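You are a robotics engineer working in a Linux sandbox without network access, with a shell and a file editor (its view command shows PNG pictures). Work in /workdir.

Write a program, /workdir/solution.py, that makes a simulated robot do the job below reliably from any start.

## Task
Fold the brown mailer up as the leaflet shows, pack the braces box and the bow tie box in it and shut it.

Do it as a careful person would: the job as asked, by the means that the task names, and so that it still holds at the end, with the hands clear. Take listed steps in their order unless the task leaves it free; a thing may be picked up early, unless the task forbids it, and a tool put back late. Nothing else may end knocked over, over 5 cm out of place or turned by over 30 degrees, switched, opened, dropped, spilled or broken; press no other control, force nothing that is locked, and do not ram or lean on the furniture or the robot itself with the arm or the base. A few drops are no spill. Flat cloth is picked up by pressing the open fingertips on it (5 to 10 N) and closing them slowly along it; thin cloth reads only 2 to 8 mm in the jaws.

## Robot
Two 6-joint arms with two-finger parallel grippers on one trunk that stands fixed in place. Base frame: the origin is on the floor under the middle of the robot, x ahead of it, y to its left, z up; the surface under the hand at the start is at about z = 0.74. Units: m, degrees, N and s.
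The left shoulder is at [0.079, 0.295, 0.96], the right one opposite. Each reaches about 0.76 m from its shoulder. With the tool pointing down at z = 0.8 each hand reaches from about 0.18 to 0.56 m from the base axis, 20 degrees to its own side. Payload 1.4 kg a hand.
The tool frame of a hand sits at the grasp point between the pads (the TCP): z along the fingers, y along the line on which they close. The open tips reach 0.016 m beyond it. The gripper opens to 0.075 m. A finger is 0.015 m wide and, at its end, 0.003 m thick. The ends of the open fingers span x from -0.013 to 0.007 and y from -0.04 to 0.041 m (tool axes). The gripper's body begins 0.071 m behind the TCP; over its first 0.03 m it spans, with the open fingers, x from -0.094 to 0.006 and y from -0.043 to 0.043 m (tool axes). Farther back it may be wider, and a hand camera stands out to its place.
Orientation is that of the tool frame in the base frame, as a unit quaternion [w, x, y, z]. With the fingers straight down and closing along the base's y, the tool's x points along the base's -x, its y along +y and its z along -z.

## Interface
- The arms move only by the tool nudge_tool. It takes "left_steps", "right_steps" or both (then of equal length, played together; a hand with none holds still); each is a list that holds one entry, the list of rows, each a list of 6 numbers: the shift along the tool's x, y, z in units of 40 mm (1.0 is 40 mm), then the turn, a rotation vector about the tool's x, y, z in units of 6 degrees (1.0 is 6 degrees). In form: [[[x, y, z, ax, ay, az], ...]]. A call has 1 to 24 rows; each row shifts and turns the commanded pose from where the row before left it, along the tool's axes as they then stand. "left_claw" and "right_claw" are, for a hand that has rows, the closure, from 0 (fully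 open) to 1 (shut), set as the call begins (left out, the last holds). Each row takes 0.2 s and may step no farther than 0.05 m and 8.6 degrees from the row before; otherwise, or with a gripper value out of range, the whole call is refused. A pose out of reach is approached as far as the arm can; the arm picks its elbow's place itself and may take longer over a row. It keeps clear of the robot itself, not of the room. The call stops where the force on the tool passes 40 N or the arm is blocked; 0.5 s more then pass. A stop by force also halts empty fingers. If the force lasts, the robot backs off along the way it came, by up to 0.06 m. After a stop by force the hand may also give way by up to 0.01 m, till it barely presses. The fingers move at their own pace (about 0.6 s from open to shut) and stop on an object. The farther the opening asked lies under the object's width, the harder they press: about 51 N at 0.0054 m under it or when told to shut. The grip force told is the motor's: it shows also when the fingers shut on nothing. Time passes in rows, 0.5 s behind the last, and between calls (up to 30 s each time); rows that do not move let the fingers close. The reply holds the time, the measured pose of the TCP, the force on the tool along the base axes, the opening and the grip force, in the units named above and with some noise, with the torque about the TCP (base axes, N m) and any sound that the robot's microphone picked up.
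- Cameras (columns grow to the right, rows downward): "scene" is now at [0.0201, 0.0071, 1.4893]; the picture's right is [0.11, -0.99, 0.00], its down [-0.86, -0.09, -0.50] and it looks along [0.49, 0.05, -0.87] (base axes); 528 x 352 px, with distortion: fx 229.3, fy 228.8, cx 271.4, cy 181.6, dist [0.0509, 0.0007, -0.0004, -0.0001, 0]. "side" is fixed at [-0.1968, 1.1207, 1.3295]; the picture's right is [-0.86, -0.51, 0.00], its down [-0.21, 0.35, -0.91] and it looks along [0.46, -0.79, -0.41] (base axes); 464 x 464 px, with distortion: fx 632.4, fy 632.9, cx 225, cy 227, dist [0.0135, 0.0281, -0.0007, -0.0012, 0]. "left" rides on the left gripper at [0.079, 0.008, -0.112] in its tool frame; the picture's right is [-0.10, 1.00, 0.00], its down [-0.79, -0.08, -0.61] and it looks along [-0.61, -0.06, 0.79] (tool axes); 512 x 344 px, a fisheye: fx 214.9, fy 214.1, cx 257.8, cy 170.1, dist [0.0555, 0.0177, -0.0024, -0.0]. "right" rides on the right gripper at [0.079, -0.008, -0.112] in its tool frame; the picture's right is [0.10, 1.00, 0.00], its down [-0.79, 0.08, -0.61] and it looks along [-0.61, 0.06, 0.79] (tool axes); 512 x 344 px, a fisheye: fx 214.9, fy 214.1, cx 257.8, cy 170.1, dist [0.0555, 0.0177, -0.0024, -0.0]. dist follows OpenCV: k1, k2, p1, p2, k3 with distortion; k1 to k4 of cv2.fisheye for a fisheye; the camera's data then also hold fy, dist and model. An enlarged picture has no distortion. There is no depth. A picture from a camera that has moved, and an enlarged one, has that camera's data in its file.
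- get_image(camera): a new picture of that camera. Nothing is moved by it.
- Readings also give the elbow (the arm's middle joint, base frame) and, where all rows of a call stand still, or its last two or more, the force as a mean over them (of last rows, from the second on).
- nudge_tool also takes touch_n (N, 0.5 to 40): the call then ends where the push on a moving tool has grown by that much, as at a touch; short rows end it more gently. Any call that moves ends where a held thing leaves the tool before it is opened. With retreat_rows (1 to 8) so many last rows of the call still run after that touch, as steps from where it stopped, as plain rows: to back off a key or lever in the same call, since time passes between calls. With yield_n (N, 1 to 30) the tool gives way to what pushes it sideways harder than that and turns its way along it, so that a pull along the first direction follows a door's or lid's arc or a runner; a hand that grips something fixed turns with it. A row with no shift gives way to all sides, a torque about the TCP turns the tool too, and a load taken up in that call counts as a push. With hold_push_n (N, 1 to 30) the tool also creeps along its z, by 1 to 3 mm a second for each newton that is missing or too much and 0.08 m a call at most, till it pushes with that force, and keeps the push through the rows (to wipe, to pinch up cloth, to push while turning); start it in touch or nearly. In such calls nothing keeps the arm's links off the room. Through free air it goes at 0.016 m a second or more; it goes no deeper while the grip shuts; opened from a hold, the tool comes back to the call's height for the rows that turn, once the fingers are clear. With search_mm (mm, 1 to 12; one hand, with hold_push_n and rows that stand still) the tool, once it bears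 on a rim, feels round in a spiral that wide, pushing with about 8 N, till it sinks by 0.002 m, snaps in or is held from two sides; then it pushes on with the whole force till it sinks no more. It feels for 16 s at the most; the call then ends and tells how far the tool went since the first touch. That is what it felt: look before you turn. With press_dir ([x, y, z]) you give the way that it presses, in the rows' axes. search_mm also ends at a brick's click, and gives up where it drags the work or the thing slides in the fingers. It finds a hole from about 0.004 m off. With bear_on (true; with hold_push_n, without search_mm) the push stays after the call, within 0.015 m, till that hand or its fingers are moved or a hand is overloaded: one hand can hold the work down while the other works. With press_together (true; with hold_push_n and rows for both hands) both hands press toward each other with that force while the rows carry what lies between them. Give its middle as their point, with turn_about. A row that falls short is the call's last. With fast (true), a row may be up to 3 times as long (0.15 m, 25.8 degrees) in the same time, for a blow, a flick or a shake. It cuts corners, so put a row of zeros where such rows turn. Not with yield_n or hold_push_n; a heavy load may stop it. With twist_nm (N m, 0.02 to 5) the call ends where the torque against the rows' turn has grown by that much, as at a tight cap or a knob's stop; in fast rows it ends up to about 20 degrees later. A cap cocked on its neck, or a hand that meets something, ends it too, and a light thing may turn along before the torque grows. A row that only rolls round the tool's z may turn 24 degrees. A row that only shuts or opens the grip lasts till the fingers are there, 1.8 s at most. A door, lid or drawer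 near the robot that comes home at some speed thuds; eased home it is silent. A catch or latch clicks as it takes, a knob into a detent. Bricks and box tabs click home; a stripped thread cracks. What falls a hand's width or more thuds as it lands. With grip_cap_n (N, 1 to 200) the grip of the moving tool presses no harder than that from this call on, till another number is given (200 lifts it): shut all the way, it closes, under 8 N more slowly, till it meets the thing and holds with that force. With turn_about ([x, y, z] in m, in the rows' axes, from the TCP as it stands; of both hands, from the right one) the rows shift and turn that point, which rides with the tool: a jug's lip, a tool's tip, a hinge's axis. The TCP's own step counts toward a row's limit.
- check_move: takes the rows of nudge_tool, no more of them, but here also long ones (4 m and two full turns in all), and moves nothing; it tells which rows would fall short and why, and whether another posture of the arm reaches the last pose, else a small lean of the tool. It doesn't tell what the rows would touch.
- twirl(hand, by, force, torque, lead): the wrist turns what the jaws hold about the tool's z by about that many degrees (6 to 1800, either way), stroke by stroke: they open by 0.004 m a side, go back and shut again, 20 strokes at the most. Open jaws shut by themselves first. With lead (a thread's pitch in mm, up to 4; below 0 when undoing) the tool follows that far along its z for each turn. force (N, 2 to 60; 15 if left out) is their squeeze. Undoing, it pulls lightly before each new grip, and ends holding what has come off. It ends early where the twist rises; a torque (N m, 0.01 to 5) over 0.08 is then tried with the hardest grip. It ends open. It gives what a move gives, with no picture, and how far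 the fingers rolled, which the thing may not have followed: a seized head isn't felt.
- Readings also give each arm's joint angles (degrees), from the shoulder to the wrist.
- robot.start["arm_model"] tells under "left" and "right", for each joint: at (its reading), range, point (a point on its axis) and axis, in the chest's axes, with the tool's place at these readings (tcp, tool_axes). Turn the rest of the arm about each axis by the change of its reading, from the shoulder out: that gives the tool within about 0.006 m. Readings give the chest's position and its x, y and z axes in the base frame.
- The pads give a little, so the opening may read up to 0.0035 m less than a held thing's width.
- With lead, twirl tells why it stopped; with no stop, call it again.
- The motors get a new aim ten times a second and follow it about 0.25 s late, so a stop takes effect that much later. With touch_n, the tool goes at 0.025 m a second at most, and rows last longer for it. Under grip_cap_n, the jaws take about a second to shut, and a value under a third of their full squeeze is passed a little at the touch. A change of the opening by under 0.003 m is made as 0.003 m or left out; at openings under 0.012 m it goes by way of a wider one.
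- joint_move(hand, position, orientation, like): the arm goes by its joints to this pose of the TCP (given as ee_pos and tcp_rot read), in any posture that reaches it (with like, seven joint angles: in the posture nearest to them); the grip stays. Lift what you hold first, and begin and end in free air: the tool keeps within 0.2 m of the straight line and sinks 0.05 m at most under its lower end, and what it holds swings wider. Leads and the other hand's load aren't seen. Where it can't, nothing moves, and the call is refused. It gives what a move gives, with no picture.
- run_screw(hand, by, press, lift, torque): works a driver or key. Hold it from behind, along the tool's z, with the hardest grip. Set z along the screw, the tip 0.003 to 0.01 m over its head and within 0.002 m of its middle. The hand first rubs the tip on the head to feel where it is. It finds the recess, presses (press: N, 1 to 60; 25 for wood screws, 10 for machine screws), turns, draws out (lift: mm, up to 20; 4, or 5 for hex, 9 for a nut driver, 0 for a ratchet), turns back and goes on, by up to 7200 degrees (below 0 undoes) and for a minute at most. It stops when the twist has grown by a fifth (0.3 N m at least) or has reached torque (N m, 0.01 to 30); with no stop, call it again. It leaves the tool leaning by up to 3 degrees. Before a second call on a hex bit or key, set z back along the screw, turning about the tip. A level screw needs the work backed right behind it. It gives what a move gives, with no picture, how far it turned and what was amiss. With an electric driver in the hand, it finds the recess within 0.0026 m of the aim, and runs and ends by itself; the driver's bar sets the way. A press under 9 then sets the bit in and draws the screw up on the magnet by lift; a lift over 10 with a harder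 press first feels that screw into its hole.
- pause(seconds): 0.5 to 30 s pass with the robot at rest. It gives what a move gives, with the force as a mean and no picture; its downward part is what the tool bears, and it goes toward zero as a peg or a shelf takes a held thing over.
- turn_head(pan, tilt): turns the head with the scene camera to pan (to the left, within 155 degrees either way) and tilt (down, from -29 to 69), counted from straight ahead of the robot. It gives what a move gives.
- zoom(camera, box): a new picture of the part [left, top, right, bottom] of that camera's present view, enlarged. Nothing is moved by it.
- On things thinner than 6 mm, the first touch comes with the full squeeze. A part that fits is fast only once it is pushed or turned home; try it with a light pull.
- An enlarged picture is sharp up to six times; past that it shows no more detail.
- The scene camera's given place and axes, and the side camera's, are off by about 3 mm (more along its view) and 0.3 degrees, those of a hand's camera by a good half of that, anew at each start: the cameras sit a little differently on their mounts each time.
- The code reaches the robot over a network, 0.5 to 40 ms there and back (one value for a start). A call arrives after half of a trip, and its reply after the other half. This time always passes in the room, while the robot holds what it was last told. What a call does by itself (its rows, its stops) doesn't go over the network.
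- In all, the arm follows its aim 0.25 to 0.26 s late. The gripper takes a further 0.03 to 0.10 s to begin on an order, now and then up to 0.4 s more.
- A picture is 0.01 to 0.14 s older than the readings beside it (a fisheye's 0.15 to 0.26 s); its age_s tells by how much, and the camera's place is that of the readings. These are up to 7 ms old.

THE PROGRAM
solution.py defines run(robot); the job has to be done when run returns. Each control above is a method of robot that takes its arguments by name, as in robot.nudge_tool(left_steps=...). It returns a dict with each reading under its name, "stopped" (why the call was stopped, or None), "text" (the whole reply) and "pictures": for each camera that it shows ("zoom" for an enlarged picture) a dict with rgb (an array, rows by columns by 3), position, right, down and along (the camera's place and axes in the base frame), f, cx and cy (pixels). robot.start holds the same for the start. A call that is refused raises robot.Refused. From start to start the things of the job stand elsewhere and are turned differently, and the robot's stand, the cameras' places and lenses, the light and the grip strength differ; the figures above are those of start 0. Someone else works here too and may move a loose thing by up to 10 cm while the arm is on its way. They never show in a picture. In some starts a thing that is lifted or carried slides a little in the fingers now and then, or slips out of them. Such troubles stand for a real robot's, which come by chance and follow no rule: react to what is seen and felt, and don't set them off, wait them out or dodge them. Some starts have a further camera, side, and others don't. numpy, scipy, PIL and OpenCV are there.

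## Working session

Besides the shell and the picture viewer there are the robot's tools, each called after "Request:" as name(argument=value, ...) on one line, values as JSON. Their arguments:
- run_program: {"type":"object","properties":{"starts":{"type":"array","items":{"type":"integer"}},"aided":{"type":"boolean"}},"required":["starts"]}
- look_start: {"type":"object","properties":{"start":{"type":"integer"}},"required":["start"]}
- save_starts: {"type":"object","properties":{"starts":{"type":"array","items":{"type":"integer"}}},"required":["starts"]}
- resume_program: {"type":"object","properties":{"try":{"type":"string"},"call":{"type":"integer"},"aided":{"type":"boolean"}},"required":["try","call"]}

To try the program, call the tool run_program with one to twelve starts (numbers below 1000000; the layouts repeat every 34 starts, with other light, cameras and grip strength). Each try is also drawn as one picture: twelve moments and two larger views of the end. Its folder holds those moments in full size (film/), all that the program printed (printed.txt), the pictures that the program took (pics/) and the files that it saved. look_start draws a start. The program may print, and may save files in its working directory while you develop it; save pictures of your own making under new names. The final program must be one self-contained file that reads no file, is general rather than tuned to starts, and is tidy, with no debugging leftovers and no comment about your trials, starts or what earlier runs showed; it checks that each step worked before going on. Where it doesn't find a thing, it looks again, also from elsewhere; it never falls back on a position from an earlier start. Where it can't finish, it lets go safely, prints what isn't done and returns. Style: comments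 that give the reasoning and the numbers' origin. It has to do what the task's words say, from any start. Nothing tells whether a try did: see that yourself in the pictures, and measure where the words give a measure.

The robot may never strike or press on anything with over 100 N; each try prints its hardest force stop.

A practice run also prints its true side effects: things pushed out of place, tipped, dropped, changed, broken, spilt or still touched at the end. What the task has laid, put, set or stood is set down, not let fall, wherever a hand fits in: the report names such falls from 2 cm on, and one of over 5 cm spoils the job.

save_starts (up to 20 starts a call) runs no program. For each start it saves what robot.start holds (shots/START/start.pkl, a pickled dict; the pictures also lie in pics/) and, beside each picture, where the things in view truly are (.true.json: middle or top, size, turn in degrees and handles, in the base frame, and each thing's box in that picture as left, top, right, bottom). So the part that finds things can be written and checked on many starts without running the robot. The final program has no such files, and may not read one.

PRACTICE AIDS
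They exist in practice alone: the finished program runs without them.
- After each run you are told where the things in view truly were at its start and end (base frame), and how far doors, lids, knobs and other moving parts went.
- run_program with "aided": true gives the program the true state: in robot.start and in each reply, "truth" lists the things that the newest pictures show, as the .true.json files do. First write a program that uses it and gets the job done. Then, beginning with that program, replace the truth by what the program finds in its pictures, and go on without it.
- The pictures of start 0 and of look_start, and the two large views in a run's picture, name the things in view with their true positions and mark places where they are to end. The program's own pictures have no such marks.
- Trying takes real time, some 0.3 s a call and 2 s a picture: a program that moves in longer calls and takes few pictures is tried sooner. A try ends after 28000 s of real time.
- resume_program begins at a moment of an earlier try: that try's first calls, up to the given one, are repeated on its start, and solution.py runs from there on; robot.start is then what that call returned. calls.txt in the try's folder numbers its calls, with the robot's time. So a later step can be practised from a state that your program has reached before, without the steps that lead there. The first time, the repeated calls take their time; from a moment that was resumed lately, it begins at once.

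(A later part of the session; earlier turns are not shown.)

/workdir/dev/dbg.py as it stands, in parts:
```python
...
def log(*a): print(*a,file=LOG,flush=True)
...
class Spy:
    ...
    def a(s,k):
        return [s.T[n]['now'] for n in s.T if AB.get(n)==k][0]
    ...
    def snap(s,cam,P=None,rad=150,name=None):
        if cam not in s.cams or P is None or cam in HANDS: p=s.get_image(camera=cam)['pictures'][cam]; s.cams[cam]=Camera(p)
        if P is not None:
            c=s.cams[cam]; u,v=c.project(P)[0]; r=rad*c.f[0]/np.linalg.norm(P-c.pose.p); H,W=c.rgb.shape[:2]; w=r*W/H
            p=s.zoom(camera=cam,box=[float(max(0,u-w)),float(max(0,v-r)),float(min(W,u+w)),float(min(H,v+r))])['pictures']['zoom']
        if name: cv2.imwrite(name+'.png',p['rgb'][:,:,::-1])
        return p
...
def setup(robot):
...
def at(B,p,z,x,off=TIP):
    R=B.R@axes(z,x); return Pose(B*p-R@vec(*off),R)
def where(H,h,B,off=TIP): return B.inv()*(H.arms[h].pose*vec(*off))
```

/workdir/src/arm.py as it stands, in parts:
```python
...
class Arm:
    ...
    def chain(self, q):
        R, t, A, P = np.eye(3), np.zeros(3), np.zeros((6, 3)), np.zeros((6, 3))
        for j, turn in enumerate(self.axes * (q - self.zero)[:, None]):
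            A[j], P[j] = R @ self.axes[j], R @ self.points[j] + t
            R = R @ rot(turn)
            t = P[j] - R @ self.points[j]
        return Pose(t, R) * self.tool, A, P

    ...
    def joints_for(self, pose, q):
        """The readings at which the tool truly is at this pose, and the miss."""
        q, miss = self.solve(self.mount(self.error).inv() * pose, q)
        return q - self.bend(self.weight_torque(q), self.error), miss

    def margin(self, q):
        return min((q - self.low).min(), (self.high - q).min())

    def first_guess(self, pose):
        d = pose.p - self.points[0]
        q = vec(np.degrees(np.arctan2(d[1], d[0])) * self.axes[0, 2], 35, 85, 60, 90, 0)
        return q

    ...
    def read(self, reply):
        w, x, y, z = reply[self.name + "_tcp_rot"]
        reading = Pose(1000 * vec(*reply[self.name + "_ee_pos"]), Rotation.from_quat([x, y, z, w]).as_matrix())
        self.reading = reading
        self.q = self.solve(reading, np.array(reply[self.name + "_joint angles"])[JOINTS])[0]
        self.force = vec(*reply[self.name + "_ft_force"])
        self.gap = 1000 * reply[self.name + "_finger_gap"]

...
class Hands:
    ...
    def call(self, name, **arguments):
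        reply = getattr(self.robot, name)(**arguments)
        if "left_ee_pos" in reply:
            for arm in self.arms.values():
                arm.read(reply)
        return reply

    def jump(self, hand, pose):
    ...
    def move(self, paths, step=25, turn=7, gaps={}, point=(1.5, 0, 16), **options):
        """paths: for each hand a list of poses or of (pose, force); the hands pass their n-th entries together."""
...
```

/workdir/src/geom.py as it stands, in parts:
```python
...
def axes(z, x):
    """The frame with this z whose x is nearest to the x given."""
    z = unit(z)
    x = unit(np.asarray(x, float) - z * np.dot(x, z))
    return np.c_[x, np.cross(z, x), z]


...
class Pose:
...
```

Request:
run_program(starts=[6], aided=true)

```text
start 6: the program ran to its end; ended at 168 s after 106 calls; force stops 0; side effects: wj mailer is still touched; picture: runs/036_start6/film.png
truly, at the start (base frame, m): brown mailer middle [0.435, -0.064, 0.741], turned 1.0 degrees; braces box middle [0.558, -0.385, 0.749], turned -9.0 degrees; brown mailer inside top [0.435, -0.06, 0.743], turned 1.0 degrees; bow tie box middle [0.379, 0.285, 0.749], turned 174.0 degrees; brown mailer left back ear middle [0.318, 0.019, 0.741], turned to 0.0 degrees (shut 90.0, open 0.0); brown mailer left lid wing middle [0.326, 0.107, 0.741], turned to 0.0 degrees (shut 90.0, open 0.0); brown mailer left wall top middle [0.277, -0.068, 0.741], turned to -0.0 degrees (shut 90.0, open 0.0); brown mailer left inner wall middle [0.244, -0.068, 0.741], turned to -0.0 degrees (shut 90.0, open 0.0); brown mailer left outer wall middle [0.311, -0.067, 0.741], turned to -0.0 degrees (shut 90.0, open 0.0); brown mailer back wall middle [0.432, 0.024, 0.741], turned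 to -0.0 degrees (shut 90.0, open 0.0); brown mailer lid middle [0.43, 0.109, 0.741], turned to -0.0 degrees (shut 90.0, open 0.0); brown mailer tuck flap middle [0.428, 0.191, 0.741], turned to -0.0 degrees (shut 90.0, open 0.0); brown mailer left front ear middle [0.322, -0.152, 0.741], turned to -0.0 degrees (shut 90.0, open 0.0); brown mailer front wall middle [0.437, -0.15, 0.741], turned to 0.0 degrees (shut 90.0, open 0.0); brown mailer right lid wing middle [0.535, 0.112, 0.741], turned to 0.0 degrees (shut 90.0, open 0.0); brown mailer right back ear middle [0.547, 0.025, 0.741], turned to 0.0 degrees (shut 90.0, open 0.0)
truly, at the end (base frame, m): brown mailer middle [0.436, -0.064, 0.741], turned 0.0 degrees; braces box middle [0.558, -0.385, 0.749], turned -9.0 degrees; brown mailer inside top [0.436, -0.06, 0.743], turned 0.0 degrees; bow tie box middle [0.379, 0.285, 0.749], turned 174.0 degrees; brown mailer front wall middle [0.436, -0.151, 0.742], turned to 0.2 degrees (shut 90.0, open 0.0); brown mailer tuck flap middle [0.434, 0.19, 0.742], turned to 0.3 degrees (shut 90.0, open 0.0); brown mailer left lid wing middle [0.33, 0.108, 0.742], turned to 0.4 degrees (shut 90.0, open 0.0); brown mailer back wall middle [0.435, 0.023, 0.742], turned to 0.4 degrees (shut 90.0, open 0.0); brown mailer lid middle [0.434, 0.108, 0.742], turned to -0.7 degrees (shut 90.0, open 0.0); brown mailer left outer wall middle [0.312, -0.065, 0.742], turned to 0.1 degrees (shut 90.0, open 0.0); brown mailer right outer wall middle [0.56, -0.063, 0.742], turned to 0.1 degrees (shut 90.0, open 0.0); brown mailer left front ear middle [0.321, -0.151, 0.742], turned to 0.0 degrees (shut 90.0, open 0.0); brown mailer right front ear middle [0.551, -0.149, 0.742], turned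 to 0.0 degrees (shut 90.0, open 0.0); brown mailer left back ear middle [0.32, 0.021, 0.742], turned to 0.0 degrees (shut 90.0, open 0.0); brown mailer right back ear middle [0.55, 0.022, 0.742], turned to 0.0 degrees (shut 90.0, open 0.0); brown mailer left wall top middle [0.278, -0.065, 0.742], turned to -0.0 degrees (shut 90.0, open 0.0)
truly, parts that move: brown mailer left back ear turns from 90 (shut) to 0 (open) degrees: 0 at the start, 0 to 0 on the way, 0 at the end; brown mailer left lid wing turns from 90 (shut) to 0 (open) degrees: 0 at the start, -0.1 to 0.5 on the way, 0.4 at the end; brown mailer left wall top turns from 90 (shut) to 0 (open) degrees: -0 at the start, -0 to -0 on the way, -0 at the end; brown mailer left inner wall turns from 90 (shut) to 0 (open) degrees: -0 at the start, -0 to -0 on the way, -0 at the end; brown mailer left outer wall turns from 90 (shut) to 0 (open) degrees: -0 at the start, -0 to 0.1 on the way, 0.1 at the end; brown mailer back wall turns from 90 (shut) to 0 (open) degrees: -0 at the start, -0 to 14.4 on the way, 0.4 at the end; brown mailer lid turns from 90 (shut) to 0 (open) degrees: -0 at the start, -1.4 to 14.4 on the way, -0.7 at the end; brown mailer tuck flap turns from 90 (shut) to 0 (open) degrees: -0 at the start, -0 to 5.5 on the way, 0.3 at the end
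```

```bash
cd /workdir; dev/L
```

```text
end 0 0 0 4 [  1.3 278.5  -1. ] 1.6 5.1 -0.4 B=0 lid=-0 tuck=1 [  2.  260.3  66.3] c=[435. -64. 741.] yaw=1.0 til
end 5 0 0.5 4 [  0.3 281.7  -0.9] 1.5 5.1 9.6 14.2 B=14 lid=14 tuck=5 [ -0.2 254.1  96.4] c=[435. -64. 741.] yaw=1.0 til
end 5 15 0.8 4 [ -3.6 282.7   0.3] 1.4 4.9 0.5 B=-0 lid=0 tuck=1 [  1.8 257.4  65.7] c=[435. -64. 741.] yaw=1.0 til
end 10 15 0.8 5 [ -2.2 284.3   0.6] 1.6 5.3 9.8 0.3 B=-0 lid=0 tuck=0 [  2.5 240.   95.8] c=[435. -64. 741.] yaw=1.0 til
end 0 15 0.8 5 [ -1.9 283.7   0.2] 1.7 5.5 10.1 14.4 B=14 lid=14 tuck=6 [ -2.  254.1  95.7] c=[435. -64. 741.] yaw=1.0 til
end 10 15 0.8 3 [ -1.1 285.7   0.6] 1.0 -0.1 B=0 lid=-0 tuck=1 [ -0.7 271.7  36.8] c=[435. -64. 741.] yaw=1.0 til
end 10 15 0.8 7 [ -2.  277.7   1.2] 1.5 5.4 10.3 -1.4 B=1 lid=-1 tuck=1 [  4.2 238.6  94.9] c=[435. -64. 741.] yaw=1.0 til
side 5 0 0 4 [-72.9 241.   -0.4] 0.9 4.0 7.6 -1.1 B=1 lid=-1 tuck=1 [-62.6 222.   79.1] c=[435. -64. 741.] yaw=1.0 til
side 10 15 0 4 [-80.8 245.1   1.1] -1.1 B=1 lid=-1 tuck=1 [-56.  237.8  15.5] c=[435. -64. 741.] yaw=1.0 til
side 0 15 0 4 [-78.9 244.8   0.6] 0.8 3.7 7.5 -1.0 B=1 lid=-1 tuck=1 [-57.5 221.2  79.3] c=[435. -64. 741.] yaw=1.0 til
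side 10 15 0 6 [-79.6 244.9   1. ] -0.7 B=0 lid=-1 tuck=0 [-46.3 235.3  17.9] c=[436. -64. 741.] yaw=0.0 til
side 10 25 0 5 [-80.5 244.8   1.4] -0.7 B=0 lid=-1 tuck=0 [-53.1 239.7  15.9] c=[436. -64. 741.] yaw=0.0 til
```

```bash
cd /workdir; ls runs/024_start18 runs/036_start6 | head -20; cat > solution.py <<'E'
import sys; sys.path.insert(0,'/workdir/dev')
from dbg import *
def run(robot):
    r,H,B=setup(robot)
    H.call('turn_head',pan=-20,tilt=55)
    hold=lambda z:at(B,(30,0,z),(0.5,0,-1),(0,-1,0))
    H.jump('left',hold(80)); H.move({'left':[hold(8)]},gaps={'left':0})
    H.move({'left':(hold(3),-20*UP)})
    r.snap('scene',B*(200,0,0),150)
    ks=('ro','rt','ri'); hz=lambda:round(sum(r.a(k)*l for k,l in zip(ks,(124,63,56)))/57.3,1)
    def L(d,z,t,fr=0,fz=0,lean=0):
        R=rot((0,t,0))@rot((lean,0,0))@axes((0,0,-1),(0,-1,0))
        return B*Pose(vec(217+d,0,z)-R@o,R),B.R@vec(-fr,0,fz)
    mv=lambda *w,**k:H.move({'right':list(w)},point=o,**k)
    W=lambda:(where(H,'right',B,o)-(217,0,0))[::2]
    s=-np.sign(axes((0,0,-1),(0,-1,0))[0,1]); o=vec(1.5,2*s,16)
    H.jump('right',L(10,70,0)[0])
    for t,g,z,fz in [(55,14,0,-2),(55,14,0.7,0),(45,14,0,-2),(62,14,0,-2),(35,14,0,-2),(55,30,0,-4),(55,0,0,-2)]:
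        o=vec(1.5,2*s,16)
        mv(L(6,30,2),gaps={'right':0}); mv(L(5,10,2),L(3,3,2))
        mv(L(1,0,2,0,-3),L(0,0,2,3,-3),L(0,0,2,4,-4),L(0,0,2,4,-4),step=3); w0=W()
        mv(L(0,0,2,4),L(-1,20,-4,4),step=3); h1=hz()
        mv(L(0,3,2,3),L(6,2,2),L(10,10,2),step=3); h2=hz()
        o=vec(1.5,-s*(g/2+2),16)
        mv(L(16,20,t),gaps={'right':g}); mv(L(12,3,t),L(8,z,t,0,fz),L(8,z,t,0,fz)); w1=W()
        mv(L(-4,z,t,0,fz),step=2); h3=hz(); w2=W()
        mv(L(-14,z,t,0,fz),step=2); h4=hz(); w3=W()
        mv(L(-14,15,t),step=4); h5=hz()
        log(t,g,z,fz,w0,'lift',h1,'left',h2,'wedge',w1,w2,h3,w3,h4,'up',h5)
        if t==55 and z==0 and g==14: r.snap('right',None,name='s0')
        mv(L(20,15,t),L(20,40,20)); o=vec(1.5,2*s,16); mv(L(-15,30,0),gaps={'right':0}); mv(L(-15,3,0,0,-3),L(-15,30,0))
E
python3 dev/dry.py 2 2>&1 | grep -v "{'ltable': -2.}" | tail -8
```

```text
runs/024_start18:
calls.txt
film
film.png
log.txt
pics
printed.txt
s0.png
solution.py

runs/036_start6:
calls.txt
film
film.png
log.txt
pics
printed.txt
solution.py
    runpy.run_path('/workdir/solution.py')['run'](Dry()); print('dry ok')
    ~~~~~~~~~~~~~~~~~~~~~~~~~~~~~~~~~~~~~~~~~~~~~^^^^^^^
  File "/workdir/solution.py", line 7, in run
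    H.jump('left',hold(80)); H.move({'left':[hold(8)]},gaps={'left':0})
                             ~~~~~~^^^^^^^^^^^^^^^^^^^^^^^^^^^^^^^^^^^^
  File "/workdir/src/arm.py", line 144, in move
    raise Stopped(f"the {h} hand cannot reach there {q[h].round()} {miss:.1f}")
arm.Stopped: the left hand cannot reach there [42. 73. 34. 51. 73. 54.] 15.6
```

```bash
cd /workdir; sed -i 's/at(B,(30,0,z),(0.5,0,-1)/at(B,(-20,0,z),(0.6,0,-1)/' solution.py; python3 dev/dry.py 2 2>&1 | grep -v "{'ltable': -2.}" | tail -5; grep -n "gaps\|tilt\|def " runs/024_start18/solution.py | cut -c1-200 | head
```

```text
    mv=lambda *w,**k:H.move({'right':list(w)},point=o,**k)
                     ~~~~~~^^^^^^^^^^^^^^^^^^^^^^^^^^^^^^^
  File "/workdir/src/arm.py", line 144, in move
    raise Stopped(f"the {h} hand cannot reach there {q[h].round()} {miss:.1f}")
arm.Stopped: the right hand cannot reach there [-21.  97.  -2.  98.  54. -35.] 6.4
3:def run(robot):
5:    H.call('turn_head',pan=0,tilt=60)
7:    H.jump('right',hold(80)); H.move({'right':[hold(8)]},gaps={'right':0})
16:        mv(L(-228,12),L(-226,6),gaps={'left':0})
23:    mv(L(-230,15),L(-230,15,30,o),gaps={'left':75})
24:    def step(x,z,t,fx=0,fz=0,s=4):
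34:    o=vec(1.5,0,16); mv(L(-220,25,55,o),gaps={'left':0})
```

```bash
cd /workdir; sed -n 12,40p runs/024_start18/solution.py | cut -c1-190; cut -c1-150 runs/024_start18/log.txt | head -14; python3 - <<'E'
import sys,pickle; sys.path.insert(0,'src')
from see import *
np.set_printoptions(precision=0,suppress=True,linewidth=200)
s=pickle.load(open('shots/18/start.pkl','rb')); a=Arm('right',s); a.read(s); T,A,P=a.chain(a.q)
print(a.q); print(P); print(T.inv()*P[3:])
DOWN=np.diag([-1.,1,-1])
for name,R in [('down',DOWN),('out30',rot((30,0,0))@DOWN),('out55',rot((55,0,0))@DOWN),('out55 fwd20',rot((0,0,-20))@rot((55,0,0))@DOWN),('out55 lean20',rot((55,0,0))@DOWN@rot((0,-20,0))),('in20',rot((-20,0,0))@DOWN),('back20',rot((0,20,0))@DOWN),('fwd30',rot((0,-30,0))@DOWN)]:
    print(name,R[:,2].round(2)*100,end=': ')
    for y in (-400,-300,-220,-100,0,100):
        ok=[]
        for x in range(200,760,10):
            Q=Pose(vec(x,y,750)-R@vec(1.5,0,16),R); q,m=a.joints_for(Q,a.first_guess(Q))
            if m<1 and a.margin(q)>4 and q[2]>38: ok.append(x)
        print(f'y{y}:{ok[0]}-{ok[-1]}' if ok else f'y{y}:none',end='  ')
    print()
E
```

```text
    hz=lambda:round(sum(r.a(k)*l for k,l in (('lo',124),('lt',63),('li',56)))/57.3,1)
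    L=lambda x,z,t=0,o=TIP:at(B,(x,0,z),(sin(t),0,-cos(t)),(0,-1,0),o)
    H.jump('left',L(-232,60))
    for k in range(4):
        mv(L(-228,12),L(-226,6),gaps={'left':0})
        mv((L(-221,0),F(0,-3)),(L(-219,0),F(4,-3)),(L(-219,0),F(4,-3)),step=3)
        mv((L(-219,0),F(4,0)),(L(-219,14),F(4,0)),step=2); a=[hz()]
        for i in range(3): H.call('pause',seconds=3); a.append(hz())
        mv((L(-219,7),F(3,0)),L(-228,7),step=3); log(a,hz())
        if hz()>2.5: break
    o=vec(1.5,35.5*-np.sign(axes((0,0,-1),(0,-1,0))[0,1]),17)
    mv(L(-230,15),L(-230,15,30,o),gaps={'left':75})
    def step(x,z,t,fx=0,fz=0,s=4):
        mv((L(x,z,t,o),F(fx,fz)),step=s,turn=4,point=o)
        log('L',x,z,t,where(H,'left',B,o),B.R.T@H.arms['left'].force,r.A('lo','lt','li'))
    for a in ((-224,4,30),(-224,1.5,30),(-217,1.5,30,2),(-215,12,30,3),(-210,25,40,3),(-198,38,50,2),(-180,40,55,1),(-160,40,55),(-140,42,55)): step(*a)
    r.snap('scene',B*(-100,0,20),120,'s0')
    if hz()<10: return
    mv(L(-170,30,55,o),point=o); log(r.A('lo','lt','li'))
    mv(L(-220,15,55,o),point=o,step=6); log(r.A('lo','lt','li'))
    r.snap('scene',B*(-100,0,20),120,'s1')
    for t in (10,30): H.call('pause',seconds=t); log('paused',r.A('lo','lt','li'),r.box())
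    o=vec(1.5,0,16); mv(L(-220,25,55,o),gaps={'left':0})
    for a in ((-160,35,55),(-130,46,50),(-110,46,50),(-90,46,50),(-75,42,50),(-60,36,50)): step(*a)
    r.snap('scene',B*(-100,0,20),120,'s2')
    for a in ((-75,42,50),(-90,46,50),(-100,46,50),(-110,46,50),(-120,42,50),(-130,36,50),(-145,30,50),(-190,20,50)): step(*a)
    r.snap('scene',B*(-100,0,20),120,'s3')
    for t in (10,30): H.call('pause',seconds=t); log('paused',r.A('lo','lt','li'),r.box())
[13.2, 13.4, 13.5, 13.8] 3.6
L -224 4 30 [-226.1   -0.2    4.2] [-0.5 -0.8  0.9] lo=1 lt=1 li=1
L -224 1.5 30 [-226.     0.3    2.5] [-0.8 -0.7  1.3] lo=1 lt=1 li=1
L -217 1.5 30 [-215.2    1.1    3.4] [-1.5 -1.   0.1] lo=1 lt=1 li=1
L -215 12 30 [-210.4    2.    13.1] [-0.7  0.9 -0.8] lo=0 lt=1 li=1
L -210 25 40 [-205.2    0.9   28. ] [-0.3 -0.9  0.8] lo=0 lt=1 li=1
L -198 38 50 [-195.9    0.7   40.1] [ 0.2  0.7 -0.4] lo=0 lt=1 li=1
L -180 40 55 [-181.     0.7   40.8] [-0.2  0.1  1. ] lo=0 lt=1 li=1
L -160 40 55 [-161.3   -0.9   41.2] [-0.4  0.   2.4] lo=0 lt=1 li=1
L -140 42 55 [-140.5   -1.7   43. ] [-0.5 -1.7  1.2] lo=0 lt=1 li=1
[21. 21. 86. 73. 90. 21.]
[[  60. -300.  919.]
 [  79. -293.  960.]
 [ 167. -258. 1206.]
 [ 402. -167. 1193.]
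 [ 439. -152. 1120.]
 [ 402. -166. 1084.]]
[[ -44.    0. -240.]
 [ -81.   14. -166.]
 [ -44.    0. -131.]]
down [   0.    0. -100.]: y-400:200-520  y-300:200-530  y-220:200-520  y-100:200-490  y0:200-440  y100:200-340  
out30 [  0.  50. -87.]: y-400:200-480  y-300:200-520  y-220:200-530  y-100:200-530  y0:200-510  y100:200-460  
out55 [  0.  82. -57.]: y-400:200-370  y-300:200-480  y-220:200-510  y-100:200-540  y0:200-540  y100:200-510  
out55 fwd20 [ 28.  77. -57.]: y-400:200-500  y-300:200-570  y-220:200-600  y-100:230-620  y0:210-610  y100:200-580  
out55 lean20 [ 34.  77. -54.]: y-400:200-520  y-300:200-590  y-220:200-620  y-100:240-640  y0:230-630  y100:200-600  
in20 [  0. -34. -94.]: y-400:200-530  y-300:200-520  y-220:200-500  y-100:200-450  y0:200-360  y100:none  
back20 [-34.   0. -94.]: y-400:200-440  y-300:200-440  y-220:200-440  y-100:200-410  y0:200-350  y100:200-260  
fwd30 [ 50.   0. -87.]: y-400:210-660  y-300:270-670  y-220:240-660  y-100:200-630  y0:200-570  y100:200-480  
```

```bash
cd /workdir; sed -i 's/R=rot((0,t,0))@rot((lean,0,0))@axes/R=rot((0,0,-15*min(1,t\/30)))@rot((0,t,0))@axes/' solution.py; python3 dev/dry.py 33 2>&1 | grep -v "{'ltable': -2.}" | tail -5
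```

```text
dry ok
```

Request:
run_program(starts=[33], aided=true)

```text
start 33: the program ran to its end; ended at 204 s after 153 calls; force stops 0; side effects: wj mailer is still touched; picture: runs/037_start33/film.png
truly, at the start (base frame, m): brown mailer middle [0.35, -0.066, 0.741], turned -94.0 degrees; braces box middle [0.349, -0.449, 0.749], turned 81.0 degrees; brown mailer inside top [0.354, -0.066, 0.743], turned -94.0 degrees; bow tie box middle [0.418, 0.261, 0.749], turned -157.0 degrees; brown mailer right inner wall middle [0.336, -0.256, 0.741], turned to 0.0 degrees (shut 90.0, open 0.0); brown mailer left wall top middle [0.362, 0.092, 0.741], turned to 0.0 degrees (shut 90.0, open 0.0); brown mailer left outer wall middle [0.359, 0.058, 0.741], turned to -0.0 degrees (shut 90.0, open 0.0); brown mailer left front ear middle [0.273, 0.055, 0.741], turned to -0.0 degrees (shut 90.0, open 0.0); brown mailer right wall top middle [0.338, -0.223, 0.741], turned to 0.0 degrees (shut 90.0, open 0.0); brown mailer left inner wall middle [0.364, 0.125, 0.741], turned to 0.0 degrees (shut 90.0, open 0.0); brown mailer right outer wall middle [0.341, -0.189, 0.741], turned to -0.0 degrees (shut 90.0, open 0.0); brown mailer right back ear middle [0.427, -0.187, 0.741], turned to 0.0 degrees (shut 90.0, open 0.0); brown mailer left back ear middle [0.444, 0.042, 0.741], turned to 0.0 degrees (shut 90.0, open 0.0); brown mailer right front ear middle [0.256, -0.174, 0.741], turned to -0.0 degrees (shut 90.0, open 0.0); brown mailer front wall middle [0.263, -0.059, 0.741], turned to -0.0 degrees (shut 90.0, open 0.0); brown mailer back wall middle [0.437, -0.072, 0.741], turned to -0.0 degrees (shut 90.0, open 0.0)
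truly, at the end (base frame, m): brown mailer middle [0.351, -0.063, 0.741], turned -94.0 degrees; braces box middle [0.349, -0.449, 0.749], turned 81.0 degrees; brown mailer inside top [0.355, -0.063, 0.743], turned -94.0 degrees; bow tie box middle [0.418, 0.261, 0.749], turned -157.0 degrees; brown mailer right inner wall middle [0.338, -0.253, 0.743], turned to 1.1 degrees (shut 90.0, open 0.0); brown mailer right wall top middle [0.34, -0.22, 0.742], turned to 1.0 degrees (shut 90.0, open 0.0); brown mailer left outer wall middle [0.36, 0.061, 0.742], turned to 0.4 degrees (shut 90.0, open 0.0); brown mailer back wall middle [0.438, -0.069, 0.742], turned to 0.0 degrees (shut 90.0, open 0.0); brown mailer front wall middle [0.265, -0.056, 0.742], turned to 0.1 degrees (shut 90.0, open 0.0); brown mailer right outer wall middle [0.343, -0.186, 0.741], turned to 0.0 degrees (shut 90.0, open 0.0); brown mailer left back ear middle [0.445, 0.046, 0.742], turned to 0.1 degrees (shut 90.0, open 0.0); brown mailer left front ear middle [0.274, 0.058, 0.742], turned to 0.0 degrees (shut 90.0, open 0.0); brown mailer left wall top middle [0.363, 0.095, 0.742], turned to -0.0 degrees (shut 90.0, open 0.0); brown mailer right front ear middle [0.258, -0.171, 0.742], turned to 0.0 degrees (shut 90.0, open 0.0); brown mailer right back ear middle [0.429, -0.183, 0.742], turned to 0.0 degrees (shut 90.0, open 0.0); brown mailer left inner wall middle [0.365, 0.128, 0.742], turned to -0.0 degrees (shut 90.0, open 0.0)
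truly, parts that move: brown mailer right inner wall turns from 90 (shut) to 0 (open) degrees: 0 at the start, 0 to 3.8 on the way, 1.1 at the end; brown mailer left wall top turns from 90 (shut) to 0 (open) degrees: 0 at the start, 0 to 0 on the way, -0 at the end; brown mailer left outer wall turns from 90 (shut) to 0 (open) degrees: -0 at the start, -0 to 0.5 on the way, 0.4 at the end; brown mailer left front ear turns from 90 (shut) to 0 (open) degrees: -0 at the start, -0 to -0 on the way, 0 at the end; brown mailer right wall top turns from 90 (shut) to 0 (open) degrees: 0 at the start, 0 to 4.2 on the way, 1 at the end; brown mailer left inner wall turns from 90 (shut) to 0 (open) degrees: 0 at the start, 0 to 0 on the way, -0 at the end; brown mailer right outer wall turns from 90 (shut) to 0 (open) degrees: -0 at the start, -0 to 7.8 on the way, 0 at the end; brown mailer right back ear turns from 90 (shut) to 0 (open) degrees: 0 at the start, 0 to 0 on the way, 0 at the end
```

```bash
cd /workdir; dev/L
```

```text
cal 16 44.9981413988497 [354.9 -67.9 740. ] -94.66522495641125
55 14 0 -2 [ 0.8 -0.5] lift 2.8 left 1.5 wedge [10.8 -1.5] [ 3.2 -2.1] 1.3 [-3.7 -2.5] 1.3 up 4.8
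55 14 0.7 0 [-3.6  0. ] lift 20.5 left 4.3 wedge [8.4 1.6] [-3. -1.] 4.7 [-11.9  -1.2] 10.9 up 22.8
45 14 0 -2 [-2.9 -1.2] lift 20.4 left 4.6 wedge [12.6 -1.8] [ 2.5 -1.8] 4.6 [-8.4 -1.7] 10.3 up 24.3
62 14 0 -2 [-2.6 -1.2] lift 20.0 left 3.9 wedge [12.2 -1.8] [-0.8 -1.5] 3.9 [-12.4  -1.7] 9.4 up 22.8
35 14 0 -2 [-2.8 -0.4] lift 19.7 left 4.6 wedge [10.7 -0.9] [ 1.4 -1.1] 4.6 [-3.2 -1.8] 6.6 up 19.8
55 30 0 -4 [-2.2 -1.6] lift 19.2 left 4.3 wedge [13.9 -2. ] [ 2.7 -2.3] 4.3 [-9. -2.] 9.8 up 22.8
55 0 0 -2 [-1.9 -0.2] lift 19.6 left 3.9 wedge [12.5 -2.5] [ 1.  -2.3] 4.1 [-2. -3.] 4.8 up 9.7
```

```bash
cd /workdir; ls; ls dev src runs | head -100; wc -l src/*.py dev/*.py solution.py
```

```text
dev
geo.py
pics
runs
shots
solution.py
src
start0
v
dev:
L
__pycache__
base.py
body.py
c1.py
c2.py
c3.py
c4.py
c5.py
cal18.pkl
cal33.pkl
cal6.pkl
dbg.py
dry.py
k1.py
mont.py
pnp.pkl
t1.py
t2.py
t3.py
top.py
vis.py

runs:
003_start2
004_start2
005_start2
006_start2
007_start2
008_start2
009_start2
010_start2
011_start2
012_start2
013_start2
014_start6
015_start2
015_start20
015_start33
016_start18
017_start18
018_start18
019_start18
020_start18
021_start18
022_start18
023_start18
024_start18
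025_start18
026_start18
027_start18
028_start18
029_start18
030_start18
031_start6
032_start6
033_start6
034_start6
035_start6
036_start6
037_start33

src:
__pycache__
arm.py
geom.py
see.py
  163 src/arm.py
   84 src/geom.py
  156 src/see.py
  159 dev/base.py
   21 dev/body.py
   27 dev/c1.py
   36 dev/c2.py
   12 dev/c3.py
   35 dev/c4.py
   22 dev/c5.py
   76 dev/dbg.py
   39 dev/dry.py
   18 dev/k1.py
   14 dev/mont.py
   28 dev/t1.py
   10 dev/t2.py
    9 dev/t3.py
   13 dev/top.py
   66 dev/vis.py
   31 solution.py
 1019 total
```

```bash
cd /workdir; cat src/geom.py src/arm.py
```

```text
import numpy as np
import cv2
from scipy.ndimage import map_coordinates
from scipy.optimize import least_squares
from scipy.spatial.transform import Rotation

# Lengths are in mm and angles in degrees, except in the robot's own calls.
TABLE = 740.0
HANDS = ("left", "right")
UP = np.array([0.0, 0.0, 1.0])


def vec(*v):
    return np.array(v, float)


def unit(v):
    v = np.asarray(v, float)
    return v / np.linalg.norm(v)


def cos(a):
    return np.cos(np.radians(a))


def sin(a):
    return np.sin(np.radians(a))


def rot(v):
    """Rotation matrix of a rotation vector in degrees."""
    return cv2.Rodrigues(np.radians(np.asarray(v, float)))[0]


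def rotvec(R):
    return np.degrees(cv2.Rodrigues(np.ascontiguousarray(R))[0].ravel())


def square_up(M):
    U, _, V = np.linalg.svd(M)
    return U @ V


def axes(z, x):
    """The frame with this z whose x is nearest to the x given."""
    z = unit(z)
    x = unit(np.asarray(x, float) - z * np.dot(x, z))
    return np.c_[x, np.cross(z, x), z]


def wrap(a):
    return (a + 180) % 360 - 180


class Pose:
    def __init__(self, p=(0, 0, 0), R=np.eye(3)):
        self.p, self.R = np.array(p, float), np.array(R, float)

    def __mul__(self, other):
        if isinstance(other, Pose):
            return Pose(self.p + self.R @ other.p, self.R @ other.R)
        return self.p + np.asarray(other, float) @ self.R.T

    def inv(self):
        return Pose(-self.R.T @ self.p, self.R.T)

    def shifted(self, d):
        return Pose(self.p + d, self.R)

    def towards(self, other, t):
        return Pose(self.p + t * (other.p - self.p), self.R @ rot(t * rotvec(self.R.T @ other.R)))

    @property
    def yaw(self):
        return np.degrees(np.arctan2(self.R[1, 0], self.R[0, 0]))


def on_table(x, y, yaw):
    return Pose((x, y, TABLE), rot((0, 0, yaw)))


def turn_about(point, v):
    R = rot(v)
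    return Pose(point - R @ np.asarray(point, float), R)
from geom import *
# ---
JOINTS = [0, 1, 3, 4, 5, 6]  # the third of the seven entries is a dummy
STIFFNESS = vec(300, 350, 300, 14, 14, 9)  # N m per rad, from force readings against lag
# Error model of an arm, as (mean, spread): joint zeros, camera mount (shift, turn),
# shoulder mount (shift, turn) and the give of four joints per N m of their own weight.
ERROR_MEAN = np.r_[np.zeros(6), 0, 0, 1, 0, -0.1, 0, 0, 0, -2.5, 0, -1.05, 0, 0.03, 0.12, 0.53, 0.85]
ERROR_SPREAD = np.r_[1, 1, 1, 2.5, 2.5, 2.5, 2, 2, 2, .15, .15, .15, 6, 4, 2, .2, .3, .2, .03, .06, .12, .2]


class Arm:
    def __init__(self, name, start):
        model, chest = start["arm_model"][name], 1000 * vec(*start["chest position"])
        self.name, self.side = name, 1 if name == "left" else -1
        self.zero = np.array(model["at"])[JOINTS]
        self.low, self.high = np.array(model["range"])[JOINTS].T
        self.points = 1000 * np.array(model["point"])[JOINTS] + chest
        self.axes = np.array([unit(model["axis"][j]) for j in JOINTS])
        self.tool = Pose(1000 * np.array(model["tcp"]) + chest, square_up(np.array(model["tool_axes"]).T))
        self.error = ERROR_MEAN.copy()

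    def chain(self, q):
        R, t, A, P = np.eye(3), np.zeros(3), np.zeros((6, 3)), np.zeros((6, 3))
        for j, turn in enumerate(self.axes * (q - self.zero)[:, None]):
            A[j], P[j] = R @ self.axes[j], R @ self.points[j] + t
            R = R @ rot(turn)
            t = P[j] - R @ self.points[j]
        return Pose(t, R) * self.tool, A, P

    def solve(self, pose, q, rounds=40):
        """Joint angles for a pose, and by how much it is missed (mm; 1 degree counts as 2.6)."""
        for _ in range(rounds):
            now, A, P = self.chain(q)
            e = np.r_[pose.p - now.p, 150 * np.radians(rotvec(pose.R @ now.R.T))]
            if e @ e < 1e-3:
                break
            J = np.vstack([np.cross(A, now.p - P).T, 150 * A.T])
            dq = np.degrees(np.linalg.solve(J.T @ J + 10 * np.eye(6), J.T @ e))
            q = np.clip(q + dq * min(1, 25 / np.abs(dq).max()), self.low - 10, self.high + 10)
        return q, np.linalg.norm(e)

    def weight_torque(self, q):
        tool, A, P = self.chain(q)
        centres = np.vstack([(P[1:5] + P[2:6]) / 2, tool * (-35, 0, -100)])
        masses = vec(1.4, 1.0, 0.45, 0.4, 0.75)
        return vec(*[A[j] @ np.cross(masses[j - 1:] @ (centres[j - 1:] - P[j]), -9.81e-3 * UP) for j in range(1, 5)])

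    def bend(self, torque, error):
        return error[:6] + np.r_[0, error[18:] * torque, 0]

    def mount(self, error):
        return turn_about(self.points[0], error[15:18]).shifted(error[12:15])

    def true_pose(self, q, error=None, torque=None):
        error = self.error if error is None else error
        torque = self.weight_torque(q) if torque is None else torque
        return self.mount(error) * self.chain(q + self.bend(torque, error))[0]

    def joints_for(self, pose, q):
        """The readings at which the tool truly is at this pose, and the miss."""
        q, miss = self.solve(self.mount(self.error).inv() * pose, q)
        return q - self.bend(self.weight_torque(q), self.error), miss

    def margin(self, q):
        return min((q - self.low).min(), (self.high - q).min())

    def first_guess(self, pose):
        d = pose.p - self.points[0]
        q = vec(np.degrees(np.arctan2(d[1], d[0])) * self.axes[0, 2], 35, 85, 60, 90, 0)
        return q

    def give(self, q, point, force):
        """Joint lead with which the tool's point pushes with this force."""
        tool, A, P = self.chain(q)
        return np.degrees(np.cross(A, tool * point - P) @ force / 1000 / STIFFNESS)

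    def read(self, reply):
        w, x, y, z = reply[self.name + "_tcp_rot"]
        reading = Pose(1000 * vec(*reply[self.name + "_ee_pos"]), Rotation.from_quat([x, y, z, w]).as_matrix())
        self.reading = reading
        self.q = self.solve(reading, np.array(reply[self.name + "_joint angles"])[JOINTS])[0]
        self.force = vec(*reply[self.name + "_ft_force"])
        self.gap = 1000 * reply[self.name + "_finger_gap"]

    @property
    def pose(self):
        return self.true_pose(self.q)


class Stopped(Exception):
    pass


class Hands:
    """Moves the arms along paths given in true poses."""

    def __init__(self, robot):
        self.robot = robot
        self.arms = {h: Arm(h, robot.start) for h in HANDS}
        for arm in self.arms.values():
            arm.read(robot.start)
            self.forget_aim(arm)

    def forget_aim(self, arm):
        arm.command, arm.aim, arm.aim_q, arm.push = arm.reading, arm.pose, arm.q, np.zeros(3)

    def call(self, name, **arguments):
        reply = getattr(self.robot, name)(**arguments)
        if "left_ee_pos" in reply:
            for arm in self.arms.values():
                arm.read(reply)
        return reply

    def jump(self, hand, pose):
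        arm = self.arms[hand]
        q, _ = arm.joints_for(pose, arm.first_guess(pose))
        command = arm.chain(q)[0]
        x, y, z, w = Rotation.from_matrix(command.R).as_quat()
        reply = self.call("joint_move", hand=hand, position=(command.p / 1000).tolist(), orientation=[w, x, y, z],
                          like=np.insert(q, 2, 0).tolist())
        arm.command, arm.aim, arm.aim_q, arm.push = command, pose, q, np.zeros(3)
        return reply

    def move(self, paths, step=25, turn=7, gaps={}, point=(1.5, 0, 16), **options):
        """paths: for each hand a list of poses or of (pose, force); the hands pass their n-th entries together."""
        paths = {h: [w if isinstance(w, tuple) else (w, np.zeros(3)) for w in (p if isinstance(p, list) else [p])]
                 for h, p in paths.items()}
        rows = {h: [] for h in paths}
        last = {h: (self.arms[h].aim, self.arms[h].push) for h in paths}
        q = {h: self.arms[h].aim_q for h in paths}
        for i in range(max(map(len, paths.values()))):
            goal = {h: p[min(i, len(p) - 1)] for h, p in paths.items()}
            n = max(max(np.linalg.norm(goal[h][0].p - last[h][0].p) / step,
                        np.linalg.norm(rotvec(last[h][0].R.T @ goal[h][0].R)) / turn,
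                        np.linalg.norm(goal[h][1] - last[h][1]) / 3, 1) for h in paths)
            n = int(np.ceil(n - 1e-6))
            for h in paths:
                arm, shift = self.arms[h], Pose(point)
                for t in np.arange(1, n + 1) / n:
                    pose = (last[h][0] * shift).towards(goal[h][0] * shift, t) * shift.inv()
                    push = (1 - t) * last[h][1] + t * np.asarray(goal[h][1], float)
                    q[h], miss = arm.joints_for(pose, q[h])
                    if miss > 1 or arm.margin(q[h]) < -1:
                        raise Stopped(f"the {h} hand cannot reach there {q[h].round()} {miss:.1f}")
                    rows[h].append((arm.chain(q[h] + arm.give(q[h], point, push))[0], pose, q[h], push))
            last = goal
        for first in range(0, len(rows[h]), 24):
            arguments = dict(options)
            for h in paths:
                arm, steps = self.arms[h], []
                for command, arm.aim, arm.aim_q, arm.push in rows[h][first:first + 24]:
                    d = arm.command.inv() * command
                    steps.append(np.r_[d.p / 40, rotvec(d.R) / 6].tolist())
                    arm.command = command
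                arguments[h + "_steps"] = [steps]
                if h in gaps:
                    arguments[h + "_claw"] = float(np.clip(1 - gaps[h] / 75, 0, 1))
            reply = self.call("nudge_tool", **arguments)
            if reply["stopped"]:
                for h in paths:
                    self.forget_aim(self.arms[h])
                break
        return reply
```

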